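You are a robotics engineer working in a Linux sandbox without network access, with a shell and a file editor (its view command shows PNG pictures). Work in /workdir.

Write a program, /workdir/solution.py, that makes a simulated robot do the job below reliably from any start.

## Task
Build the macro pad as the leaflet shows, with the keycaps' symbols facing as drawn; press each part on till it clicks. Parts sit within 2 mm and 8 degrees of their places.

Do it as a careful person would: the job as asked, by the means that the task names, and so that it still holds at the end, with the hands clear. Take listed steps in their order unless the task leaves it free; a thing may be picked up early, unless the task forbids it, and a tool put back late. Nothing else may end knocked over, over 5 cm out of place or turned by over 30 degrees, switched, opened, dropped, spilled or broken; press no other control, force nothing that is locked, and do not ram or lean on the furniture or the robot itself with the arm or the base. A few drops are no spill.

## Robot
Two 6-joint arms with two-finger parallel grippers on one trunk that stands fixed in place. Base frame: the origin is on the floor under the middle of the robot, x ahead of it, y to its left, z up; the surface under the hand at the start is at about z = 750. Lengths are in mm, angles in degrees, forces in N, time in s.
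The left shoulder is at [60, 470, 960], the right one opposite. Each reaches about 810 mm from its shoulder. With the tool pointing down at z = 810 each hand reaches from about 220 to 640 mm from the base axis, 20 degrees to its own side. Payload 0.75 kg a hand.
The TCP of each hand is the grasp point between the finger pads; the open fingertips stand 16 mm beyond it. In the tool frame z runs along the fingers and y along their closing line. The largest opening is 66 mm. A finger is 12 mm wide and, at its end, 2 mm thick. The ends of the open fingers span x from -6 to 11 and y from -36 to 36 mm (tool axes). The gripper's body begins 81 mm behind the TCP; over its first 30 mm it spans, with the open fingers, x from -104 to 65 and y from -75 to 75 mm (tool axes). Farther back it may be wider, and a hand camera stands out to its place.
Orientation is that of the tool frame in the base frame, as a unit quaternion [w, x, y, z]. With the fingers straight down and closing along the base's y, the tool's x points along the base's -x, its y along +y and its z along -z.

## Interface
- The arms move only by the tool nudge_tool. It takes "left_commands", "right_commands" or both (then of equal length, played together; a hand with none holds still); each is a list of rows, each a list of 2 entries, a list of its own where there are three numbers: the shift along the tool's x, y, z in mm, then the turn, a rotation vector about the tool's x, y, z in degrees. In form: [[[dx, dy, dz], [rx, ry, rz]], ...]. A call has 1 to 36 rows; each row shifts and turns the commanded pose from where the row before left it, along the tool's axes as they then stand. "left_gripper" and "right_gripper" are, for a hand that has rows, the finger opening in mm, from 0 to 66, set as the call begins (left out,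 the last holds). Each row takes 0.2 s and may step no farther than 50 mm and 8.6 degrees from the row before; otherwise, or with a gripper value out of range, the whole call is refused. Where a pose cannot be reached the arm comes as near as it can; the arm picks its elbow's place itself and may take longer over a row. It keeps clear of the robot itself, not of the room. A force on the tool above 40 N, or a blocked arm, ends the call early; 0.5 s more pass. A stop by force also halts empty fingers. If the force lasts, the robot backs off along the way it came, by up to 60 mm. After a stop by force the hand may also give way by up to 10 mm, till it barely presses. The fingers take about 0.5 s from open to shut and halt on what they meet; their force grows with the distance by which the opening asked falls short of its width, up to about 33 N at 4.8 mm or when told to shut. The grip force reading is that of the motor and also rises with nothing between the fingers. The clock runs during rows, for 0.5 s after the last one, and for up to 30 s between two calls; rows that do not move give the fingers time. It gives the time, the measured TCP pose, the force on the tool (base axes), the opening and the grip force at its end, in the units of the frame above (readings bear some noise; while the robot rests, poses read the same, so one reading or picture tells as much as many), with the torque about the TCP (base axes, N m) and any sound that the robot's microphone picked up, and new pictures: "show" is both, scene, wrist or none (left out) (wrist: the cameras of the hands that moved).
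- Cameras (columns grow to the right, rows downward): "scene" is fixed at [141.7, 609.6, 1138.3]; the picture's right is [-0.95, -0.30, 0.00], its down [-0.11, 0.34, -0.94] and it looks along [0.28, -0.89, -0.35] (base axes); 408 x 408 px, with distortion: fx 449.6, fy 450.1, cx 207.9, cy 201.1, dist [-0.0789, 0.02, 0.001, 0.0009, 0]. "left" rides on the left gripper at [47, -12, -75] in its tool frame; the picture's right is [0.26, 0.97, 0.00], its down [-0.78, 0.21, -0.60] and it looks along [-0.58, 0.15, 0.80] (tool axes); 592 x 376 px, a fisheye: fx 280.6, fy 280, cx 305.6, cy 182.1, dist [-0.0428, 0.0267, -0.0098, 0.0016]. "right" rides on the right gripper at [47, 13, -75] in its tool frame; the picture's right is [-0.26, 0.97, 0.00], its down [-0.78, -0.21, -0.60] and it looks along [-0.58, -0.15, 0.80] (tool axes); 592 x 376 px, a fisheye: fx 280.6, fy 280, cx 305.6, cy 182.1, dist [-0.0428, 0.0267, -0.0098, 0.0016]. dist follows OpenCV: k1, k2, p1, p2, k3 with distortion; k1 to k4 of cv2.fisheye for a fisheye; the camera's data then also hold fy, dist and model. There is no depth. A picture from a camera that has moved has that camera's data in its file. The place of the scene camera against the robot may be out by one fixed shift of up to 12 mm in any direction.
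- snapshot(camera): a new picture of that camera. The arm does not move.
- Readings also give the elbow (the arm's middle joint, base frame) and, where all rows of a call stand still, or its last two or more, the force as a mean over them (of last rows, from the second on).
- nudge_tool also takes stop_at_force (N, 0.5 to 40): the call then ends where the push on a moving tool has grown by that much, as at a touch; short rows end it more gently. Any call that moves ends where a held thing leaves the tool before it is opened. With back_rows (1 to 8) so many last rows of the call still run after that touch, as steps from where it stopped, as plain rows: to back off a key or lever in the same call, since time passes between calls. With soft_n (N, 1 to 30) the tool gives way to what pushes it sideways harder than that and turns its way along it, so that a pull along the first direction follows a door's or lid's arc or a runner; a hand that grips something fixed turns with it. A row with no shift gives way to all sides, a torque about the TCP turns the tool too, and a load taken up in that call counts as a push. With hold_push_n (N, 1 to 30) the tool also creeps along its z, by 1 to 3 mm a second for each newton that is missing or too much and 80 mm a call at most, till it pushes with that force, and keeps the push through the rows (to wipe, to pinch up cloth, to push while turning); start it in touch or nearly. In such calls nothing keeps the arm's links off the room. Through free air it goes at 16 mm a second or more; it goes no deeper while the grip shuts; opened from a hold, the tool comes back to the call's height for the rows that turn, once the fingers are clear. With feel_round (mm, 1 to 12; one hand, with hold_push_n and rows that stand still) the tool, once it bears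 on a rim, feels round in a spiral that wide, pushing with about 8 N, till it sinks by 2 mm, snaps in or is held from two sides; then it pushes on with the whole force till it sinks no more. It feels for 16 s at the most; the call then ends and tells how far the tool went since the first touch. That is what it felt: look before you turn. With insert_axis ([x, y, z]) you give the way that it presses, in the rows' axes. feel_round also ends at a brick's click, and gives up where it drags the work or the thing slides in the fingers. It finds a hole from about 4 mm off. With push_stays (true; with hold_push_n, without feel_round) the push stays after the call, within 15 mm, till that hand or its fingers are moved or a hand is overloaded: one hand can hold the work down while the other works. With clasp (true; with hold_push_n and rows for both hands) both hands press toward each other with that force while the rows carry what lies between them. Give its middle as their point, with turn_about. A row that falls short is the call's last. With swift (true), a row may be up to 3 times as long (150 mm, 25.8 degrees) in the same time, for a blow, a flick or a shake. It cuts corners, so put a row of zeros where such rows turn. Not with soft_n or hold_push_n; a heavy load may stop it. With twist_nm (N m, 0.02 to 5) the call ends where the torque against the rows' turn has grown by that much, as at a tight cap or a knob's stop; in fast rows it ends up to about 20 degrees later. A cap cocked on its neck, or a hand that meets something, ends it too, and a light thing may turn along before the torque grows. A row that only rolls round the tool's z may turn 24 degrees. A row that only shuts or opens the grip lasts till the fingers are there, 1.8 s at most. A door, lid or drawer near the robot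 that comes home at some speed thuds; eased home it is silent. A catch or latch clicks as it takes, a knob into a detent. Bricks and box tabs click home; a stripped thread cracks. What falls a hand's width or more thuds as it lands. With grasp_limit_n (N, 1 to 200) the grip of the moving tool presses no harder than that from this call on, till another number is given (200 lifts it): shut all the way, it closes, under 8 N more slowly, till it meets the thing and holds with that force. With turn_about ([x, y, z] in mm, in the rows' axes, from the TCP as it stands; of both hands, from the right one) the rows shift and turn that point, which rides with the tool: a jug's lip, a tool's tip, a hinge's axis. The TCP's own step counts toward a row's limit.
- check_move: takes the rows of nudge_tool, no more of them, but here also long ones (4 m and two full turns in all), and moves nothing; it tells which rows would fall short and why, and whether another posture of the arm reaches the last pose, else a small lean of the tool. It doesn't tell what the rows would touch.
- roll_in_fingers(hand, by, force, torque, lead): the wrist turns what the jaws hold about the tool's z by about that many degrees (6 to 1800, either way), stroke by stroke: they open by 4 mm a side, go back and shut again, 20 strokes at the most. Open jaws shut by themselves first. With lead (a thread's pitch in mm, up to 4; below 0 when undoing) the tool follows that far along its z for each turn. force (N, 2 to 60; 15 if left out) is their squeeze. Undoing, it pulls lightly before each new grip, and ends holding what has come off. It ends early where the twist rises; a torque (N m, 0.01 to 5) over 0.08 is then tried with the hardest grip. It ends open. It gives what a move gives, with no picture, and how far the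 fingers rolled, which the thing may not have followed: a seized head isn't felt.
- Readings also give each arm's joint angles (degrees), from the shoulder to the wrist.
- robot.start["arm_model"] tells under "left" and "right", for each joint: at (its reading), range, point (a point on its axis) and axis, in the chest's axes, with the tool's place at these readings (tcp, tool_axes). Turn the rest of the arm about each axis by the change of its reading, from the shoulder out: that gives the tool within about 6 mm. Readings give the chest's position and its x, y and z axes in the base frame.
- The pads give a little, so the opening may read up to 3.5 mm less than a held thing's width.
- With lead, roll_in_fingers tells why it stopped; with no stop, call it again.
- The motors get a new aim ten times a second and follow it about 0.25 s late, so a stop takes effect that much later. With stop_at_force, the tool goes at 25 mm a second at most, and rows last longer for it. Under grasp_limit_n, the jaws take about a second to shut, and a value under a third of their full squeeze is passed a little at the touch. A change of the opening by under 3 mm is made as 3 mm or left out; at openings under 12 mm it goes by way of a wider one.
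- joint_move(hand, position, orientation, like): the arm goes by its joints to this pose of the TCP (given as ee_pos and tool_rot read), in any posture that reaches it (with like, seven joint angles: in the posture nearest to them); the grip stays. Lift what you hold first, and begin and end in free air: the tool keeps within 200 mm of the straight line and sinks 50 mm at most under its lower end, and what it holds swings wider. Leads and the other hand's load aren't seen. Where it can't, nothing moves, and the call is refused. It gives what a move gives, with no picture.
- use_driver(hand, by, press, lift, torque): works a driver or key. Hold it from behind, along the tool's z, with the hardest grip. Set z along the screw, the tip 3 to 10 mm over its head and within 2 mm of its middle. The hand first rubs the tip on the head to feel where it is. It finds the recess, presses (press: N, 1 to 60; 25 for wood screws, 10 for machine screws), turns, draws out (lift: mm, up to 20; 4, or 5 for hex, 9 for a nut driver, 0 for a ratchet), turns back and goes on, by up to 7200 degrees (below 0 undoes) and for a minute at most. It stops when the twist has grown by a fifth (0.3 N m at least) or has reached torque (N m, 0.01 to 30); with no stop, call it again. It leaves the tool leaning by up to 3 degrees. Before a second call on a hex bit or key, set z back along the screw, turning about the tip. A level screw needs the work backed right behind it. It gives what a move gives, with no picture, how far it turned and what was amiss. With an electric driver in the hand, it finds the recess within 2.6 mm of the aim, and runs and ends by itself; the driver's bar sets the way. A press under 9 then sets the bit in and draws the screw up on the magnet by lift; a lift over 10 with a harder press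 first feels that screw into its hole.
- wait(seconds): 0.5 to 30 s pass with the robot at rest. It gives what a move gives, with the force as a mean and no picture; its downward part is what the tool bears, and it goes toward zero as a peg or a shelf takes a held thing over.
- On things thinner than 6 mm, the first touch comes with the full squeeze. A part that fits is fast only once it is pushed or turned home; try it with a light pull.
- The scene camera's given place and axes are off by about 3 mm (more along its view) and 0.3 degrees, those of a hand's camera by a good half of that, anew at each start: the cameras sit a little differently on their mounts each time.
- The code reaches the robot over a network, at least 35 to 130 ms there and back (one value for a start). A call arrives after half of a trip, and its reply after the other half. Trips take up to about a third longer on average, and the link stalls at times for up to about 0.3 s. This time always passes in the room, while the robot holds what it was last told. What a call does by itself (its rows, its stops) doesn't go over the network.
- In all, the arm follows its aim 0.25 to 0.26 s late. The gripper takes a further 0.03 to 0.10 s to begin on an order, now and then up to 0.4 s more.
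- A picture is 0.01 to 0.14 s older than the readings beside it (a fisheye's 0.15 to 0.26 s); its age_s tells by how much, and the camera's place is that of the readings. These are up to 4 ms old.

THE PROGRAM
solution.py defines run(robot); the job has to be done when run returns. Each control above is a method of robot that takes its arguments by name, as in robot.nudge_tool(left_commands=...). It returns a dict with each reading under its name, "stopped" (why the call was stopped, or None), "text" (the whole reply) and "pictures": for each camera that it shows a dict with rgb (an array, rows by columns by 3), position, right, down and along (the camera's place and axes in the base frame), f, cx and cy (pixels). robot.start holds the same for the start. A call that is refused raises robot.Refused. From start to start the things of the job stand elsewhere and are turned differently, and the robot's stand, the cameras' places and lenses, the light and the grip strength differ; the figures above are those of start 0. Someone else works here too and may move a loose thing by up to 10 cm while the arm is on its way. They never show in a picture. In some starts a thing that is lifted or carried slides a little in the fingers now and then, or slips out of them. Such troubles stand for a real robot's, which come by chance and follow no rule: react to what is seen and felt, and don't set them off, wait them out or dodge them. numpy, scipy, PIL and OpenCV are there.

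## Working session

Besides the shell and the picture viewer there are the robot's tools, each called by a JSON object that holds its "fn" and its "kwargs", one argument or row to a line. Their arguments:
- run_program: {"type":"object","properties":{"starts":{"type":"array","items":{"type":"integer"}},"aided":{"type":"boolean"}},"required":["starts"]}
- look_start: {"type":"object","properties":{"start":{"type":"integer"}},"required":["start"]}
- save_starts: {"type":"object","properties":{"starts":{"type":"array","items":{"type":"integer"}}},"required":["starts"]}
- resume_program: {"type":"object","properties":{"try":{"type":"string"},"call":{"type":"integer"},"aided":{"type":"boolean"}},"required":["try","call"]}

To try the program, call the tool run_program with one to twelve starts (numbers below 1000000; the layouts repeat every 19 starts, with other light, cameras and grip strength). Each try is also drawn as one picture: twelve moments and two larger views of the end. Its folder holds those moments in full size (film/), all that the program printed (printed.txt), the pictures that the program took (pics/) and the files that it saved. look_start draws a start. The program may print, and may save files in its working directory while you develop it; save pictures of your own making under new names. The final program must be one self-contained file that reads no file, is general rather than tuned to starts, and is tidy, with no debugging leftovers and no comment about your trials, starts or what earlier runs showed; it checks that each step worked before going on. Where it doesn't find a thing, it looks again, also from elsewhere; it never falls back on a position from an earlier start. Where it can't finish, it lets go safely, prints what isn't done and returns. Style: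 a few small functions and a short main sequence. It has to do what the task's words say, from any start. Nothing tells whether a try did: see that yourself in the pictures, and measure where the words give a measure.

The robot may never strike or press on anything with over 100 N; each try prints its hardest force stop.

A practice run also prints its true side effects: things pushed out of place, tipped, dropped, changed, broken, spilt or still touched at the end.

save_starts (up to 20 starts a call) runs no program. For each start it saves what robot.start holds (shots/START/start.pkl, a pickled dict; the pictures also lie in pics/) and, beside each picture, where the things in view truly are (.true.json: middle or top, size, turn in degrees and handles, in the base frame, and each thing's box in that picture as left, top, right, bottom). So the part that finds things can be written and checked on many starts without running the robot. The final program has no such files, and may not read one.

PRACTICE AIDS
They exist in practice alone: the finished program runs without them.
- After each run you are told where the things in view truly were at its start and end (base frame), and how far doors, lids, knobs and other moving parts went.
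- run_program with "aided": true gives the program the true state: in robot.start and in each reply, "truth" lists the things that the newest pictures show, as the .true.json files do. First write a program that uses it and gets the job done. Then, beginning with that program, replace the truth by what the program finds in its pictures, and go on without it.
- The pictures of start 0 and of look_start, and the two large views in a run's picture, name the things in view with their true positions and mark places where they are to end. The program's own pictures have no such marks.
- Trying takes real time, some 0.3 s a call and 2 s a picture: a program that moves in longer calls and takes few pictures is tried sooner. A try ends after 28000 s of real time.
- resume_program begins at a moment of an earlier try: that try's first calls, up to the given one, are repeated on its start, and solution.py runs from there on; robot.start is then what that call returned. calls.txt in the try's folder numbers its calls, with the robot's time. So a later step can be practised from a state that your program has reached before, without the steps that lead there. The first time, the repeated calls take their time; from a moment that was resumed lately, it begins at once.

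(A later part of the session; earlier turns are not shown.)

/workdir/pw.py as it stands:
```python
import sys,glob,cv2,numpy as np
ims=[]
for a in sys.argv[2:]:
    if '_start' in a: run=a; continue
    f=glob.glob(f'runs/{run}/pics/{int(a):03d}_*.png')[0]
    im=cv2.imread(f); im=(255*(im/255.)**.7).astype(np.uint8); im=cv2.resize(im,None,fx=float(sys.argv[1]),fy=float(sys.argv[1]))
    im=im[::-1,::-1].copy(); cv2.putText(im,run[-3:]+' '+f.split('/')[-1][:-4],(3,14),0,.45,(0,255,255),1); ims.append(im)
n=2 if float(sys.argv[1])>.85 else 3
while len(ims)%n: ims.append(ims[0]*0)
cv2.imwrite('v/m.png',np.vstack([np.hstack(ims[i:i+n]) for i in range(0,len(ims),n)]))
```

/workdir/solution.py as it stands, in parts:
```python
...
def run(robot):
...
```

View /workdir/v/m.png

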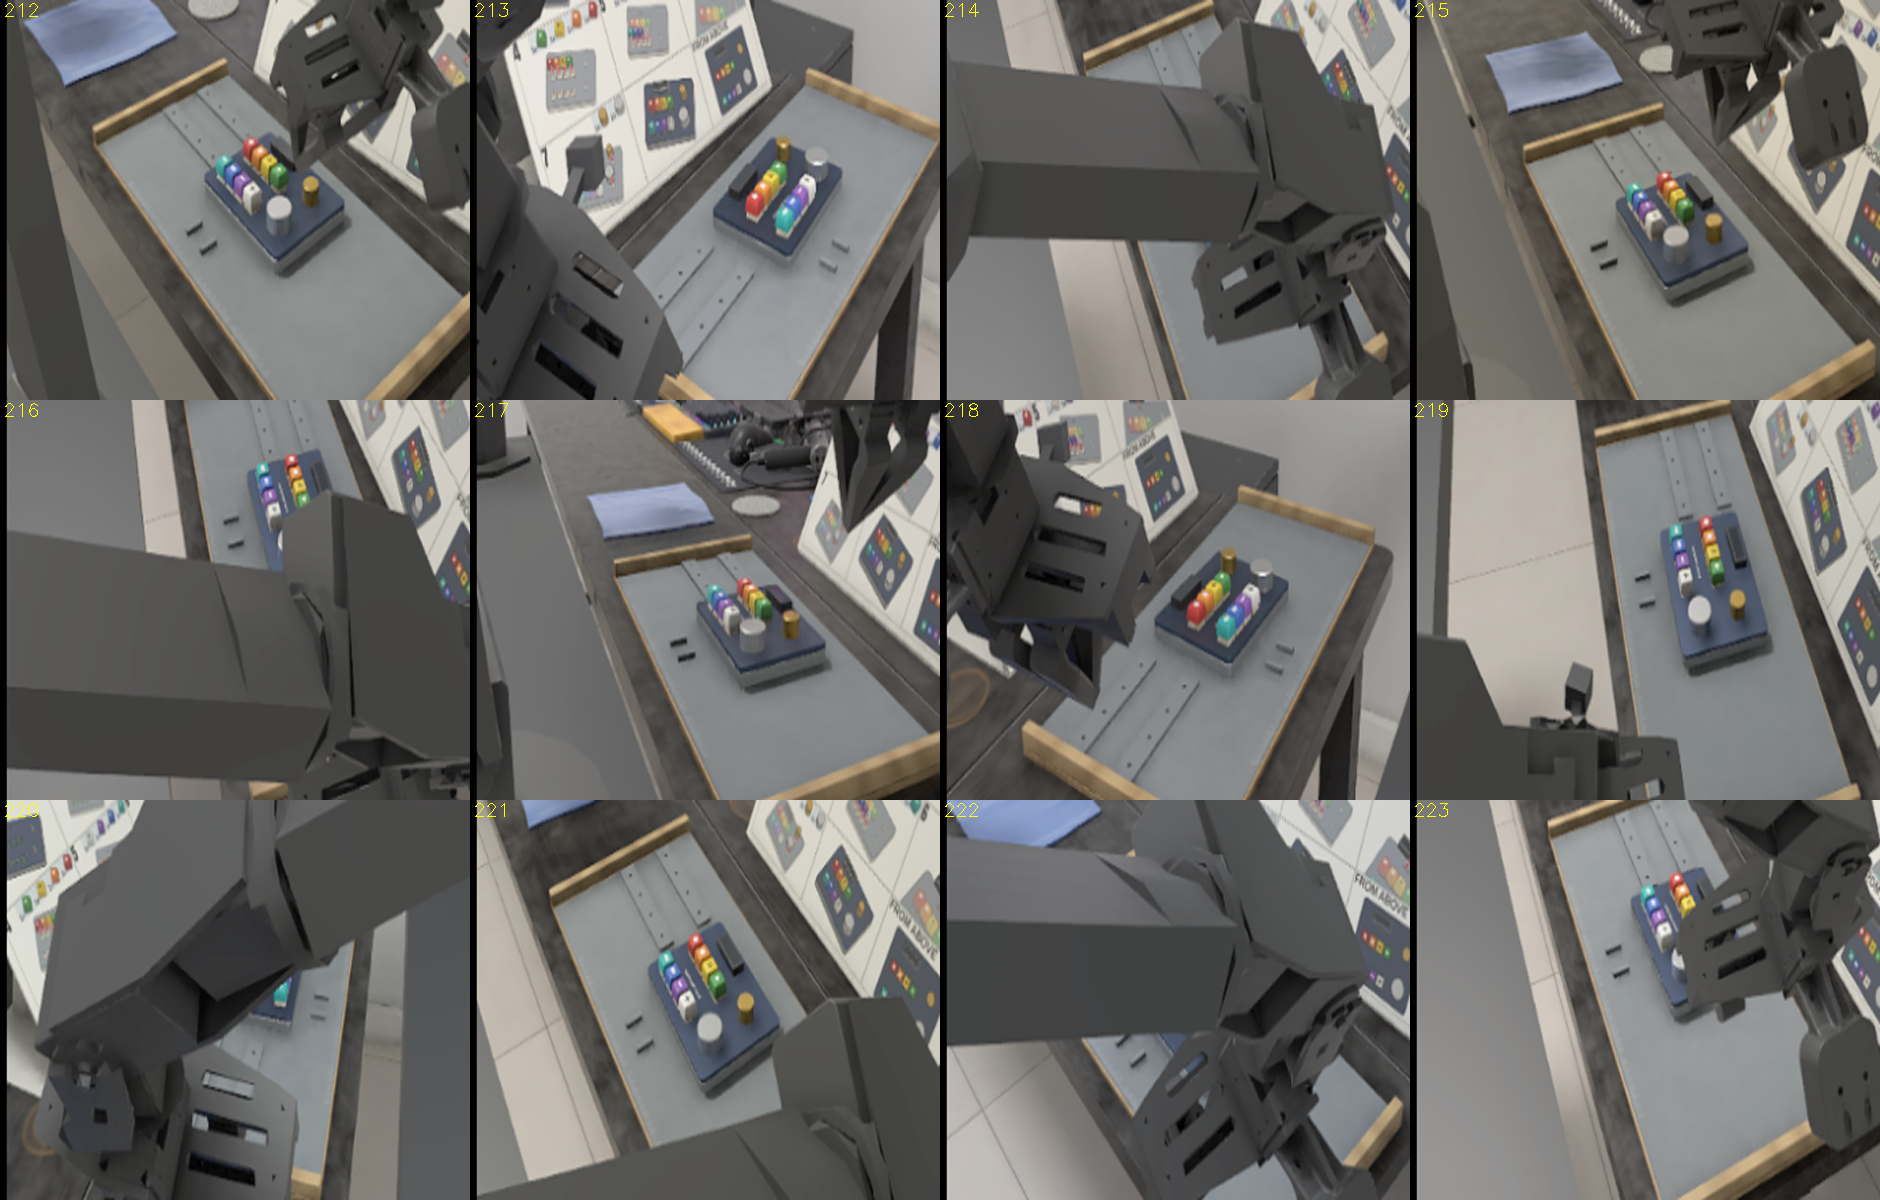

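```bash
cd /workdir && python pw.py 1.15 051_start214 1311 1324 051_start220 1455 1476 051_start222 1123 1140 051_start223 1291 1309; for s in 214 220 222 223; do echo == $s; tail -9 runs/051_start$s/calls.txt | cut -c1-190; done
```

```text
== 214
1264 1664.8 s nudge_tool
1265 1665.6 s nudge_tool
1266 1666.4 s nudge_tool
1267 1667.4 s nudge_tool
1268 1668.4 s nudge_tool
1269 1669.2 s joint_move
1270 1670.8 s nudge_tool
1271 1671.9 s nudge_tool
1272 1674.6 s nudge_tool
== 220
1417 1904.1 s nudge_tool
1418 1904.9 s nudge_tool
1419 1905.9 s nudge_tool
1420 1906.9 s nudge_tool
1421 1907.9 s nudge_tool
1422 1908.8 s joint_move
1423 1910.4 s nudge_tool
1424 1911.4 s nudge_tool
1425 1914.0 s nudge_tool
== 222
1092 1363.6 s nudge_tool
1093 1368.8 s nudge_tool
1094 1369.7 s nudge_tool
1095 1371.5 s nudge_tool
1096 1374.1 s nudge_tool
1097 1376.7 s nudge_tool
1098 1377.6 s nudge_tool
1099 1382.8 s nudge_tool
1100 1387.2 s nudge_tool
== 223
1242 1561.2 s nudge_tool
1243 1562.0 s nudge_tool
1244 1562.7 s nudge_tool
1245 1563.5 s nudge_tool
1246 1564.9 s nudge_tool
1247 1572.5 s nudge_tool
1248 1573.9 s nudge_tool
1249 1575.9 s nudge_tool
1250 1578.5 s nudge_tool
```

View /workdir/v/m.png

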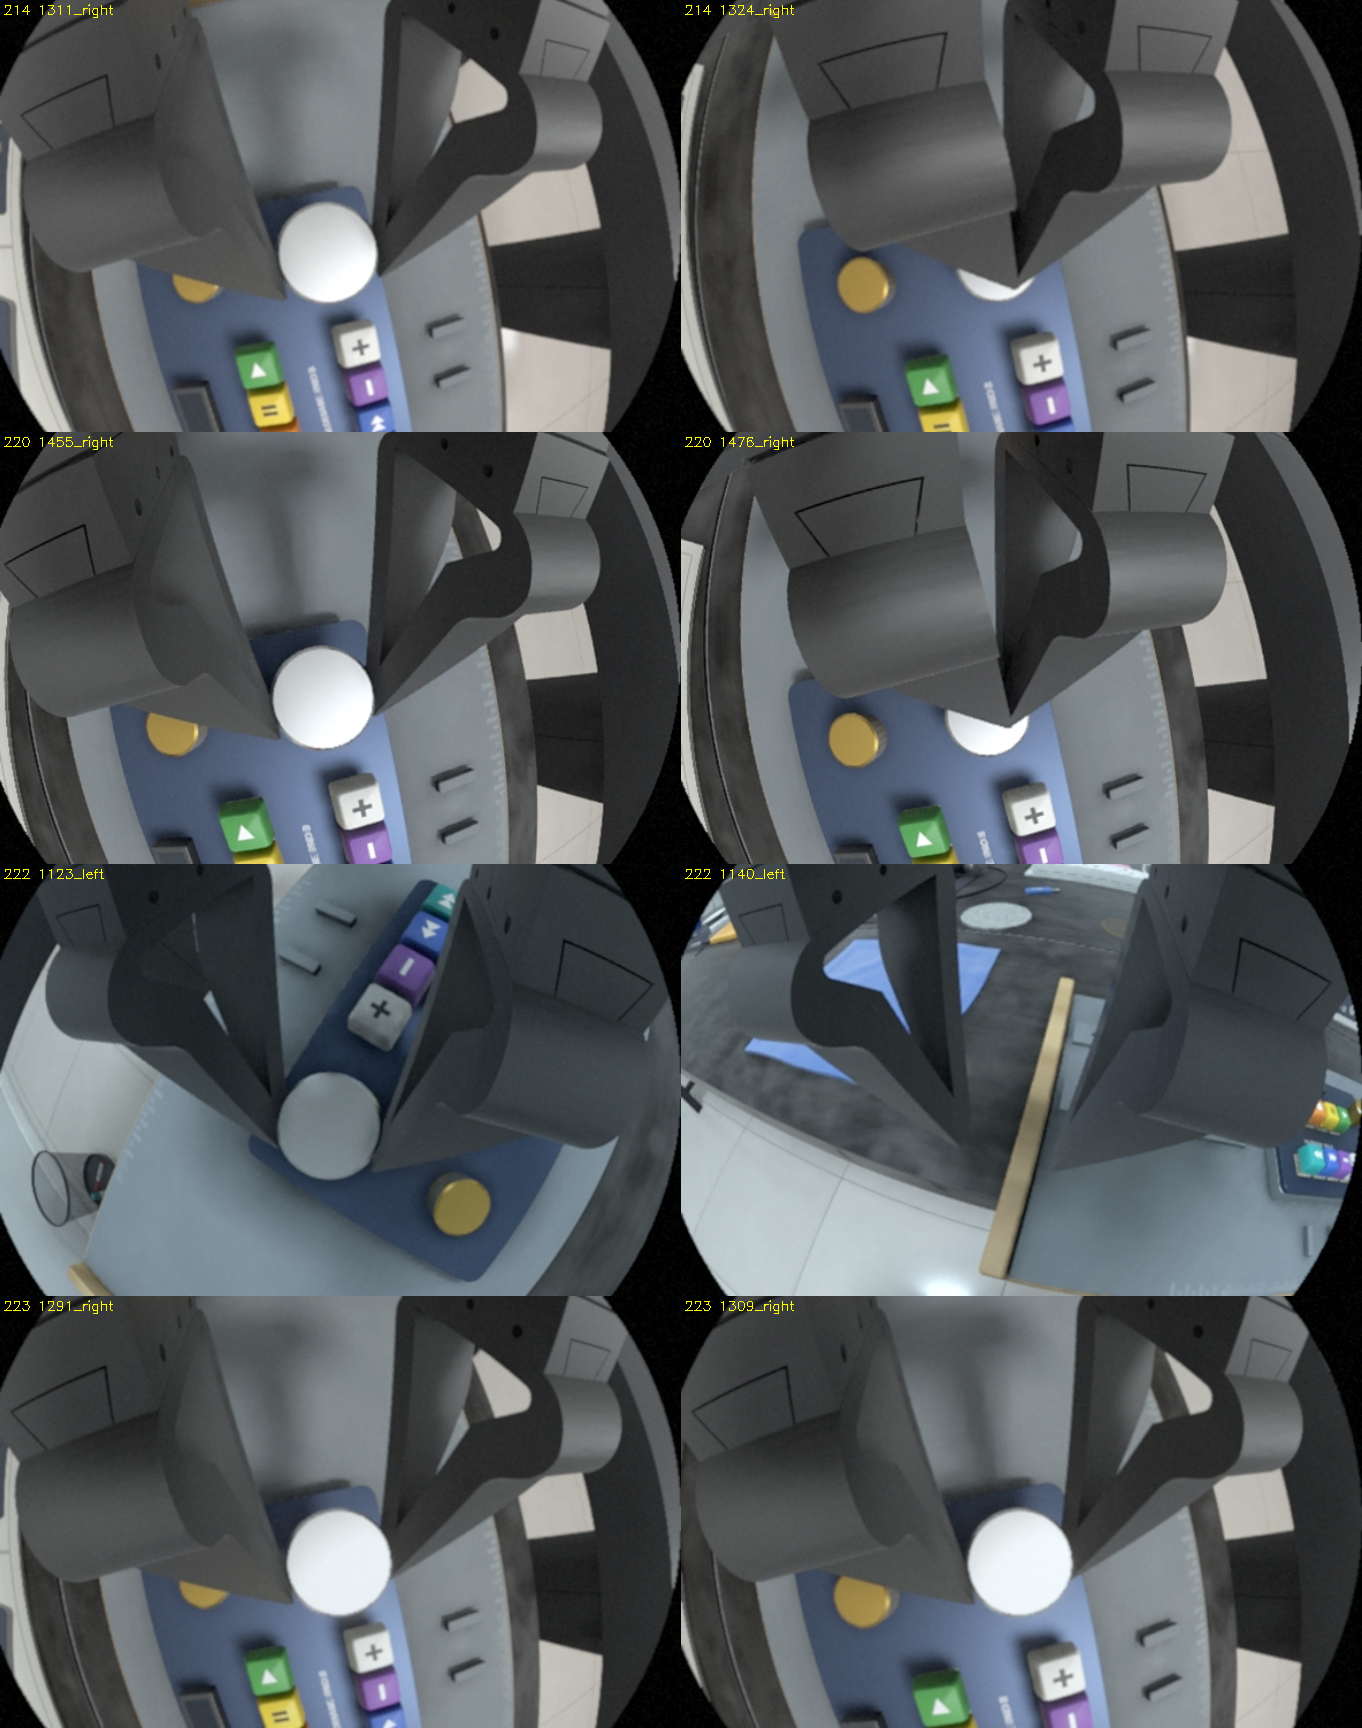

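```bash
cd /workdir && ls runs/051_start222/pics/*.png | sed 's/.*\///' | sort -n | tail -22 | tr '\n' ' '; python - <<'E'
import glob,subprocess
fs=sorted(int(f.split('/')[-1].split('_')[0]) for f in glob.glob('runs/051_start222/pics/*.png'))
subprocess.run(['python','pw.py','0.8','051_start222']+[str(n) for n in fs[-21:-3:2]])
E
cmp solution.py runs/051_start222/solution.py && echo "solution.py is the file that ran"; grep -nE "open\(|truth|pickle|imwrite|import os|start [0-9]" solution.py; grep -n "print(" solution.py
```

```text
962_left.png 967_left.png 969_left.png 992_left.png 1002_right.png 1004_right.png 1021_right.png 1031_right.png 1041_right.png 1046_right.png 1048_right.png 1065_right.png 1074_left.png 1076_left.png 1098_left.png 1102_left.png 1104_left.png 1123_left.png 1131_right.png 1133_right.png 1140_left.png 1142_left.png solution.py is the file that ran
1542:            print('Trouble:', trouble)
1567:            print('The board is not back in its place.')
1570:    print(f'Not fitted: {left}.' if left else 'The macro pad is built.')
```

View /workdir/v/m.png

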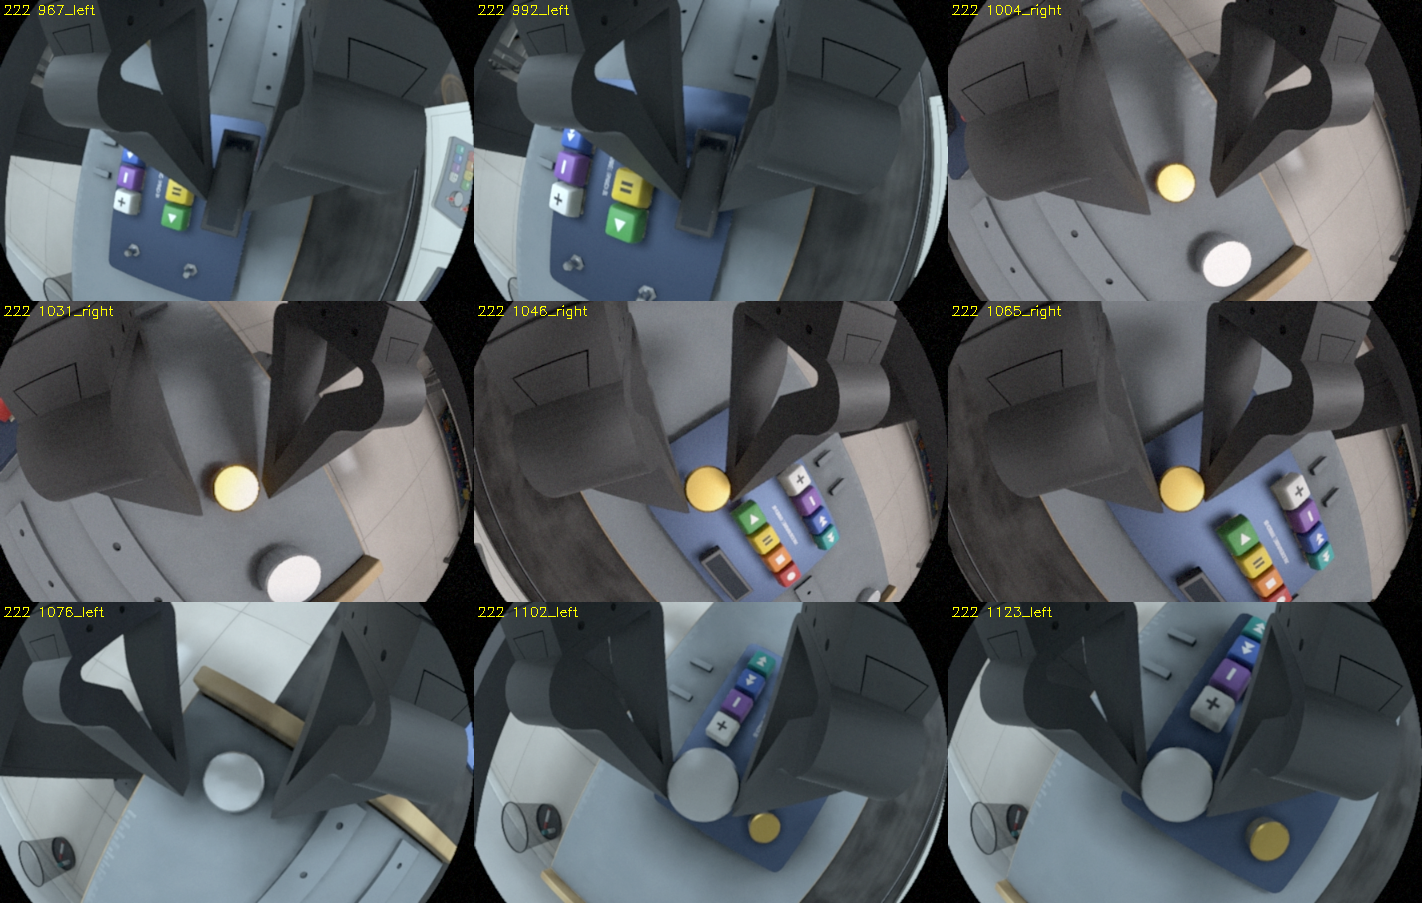

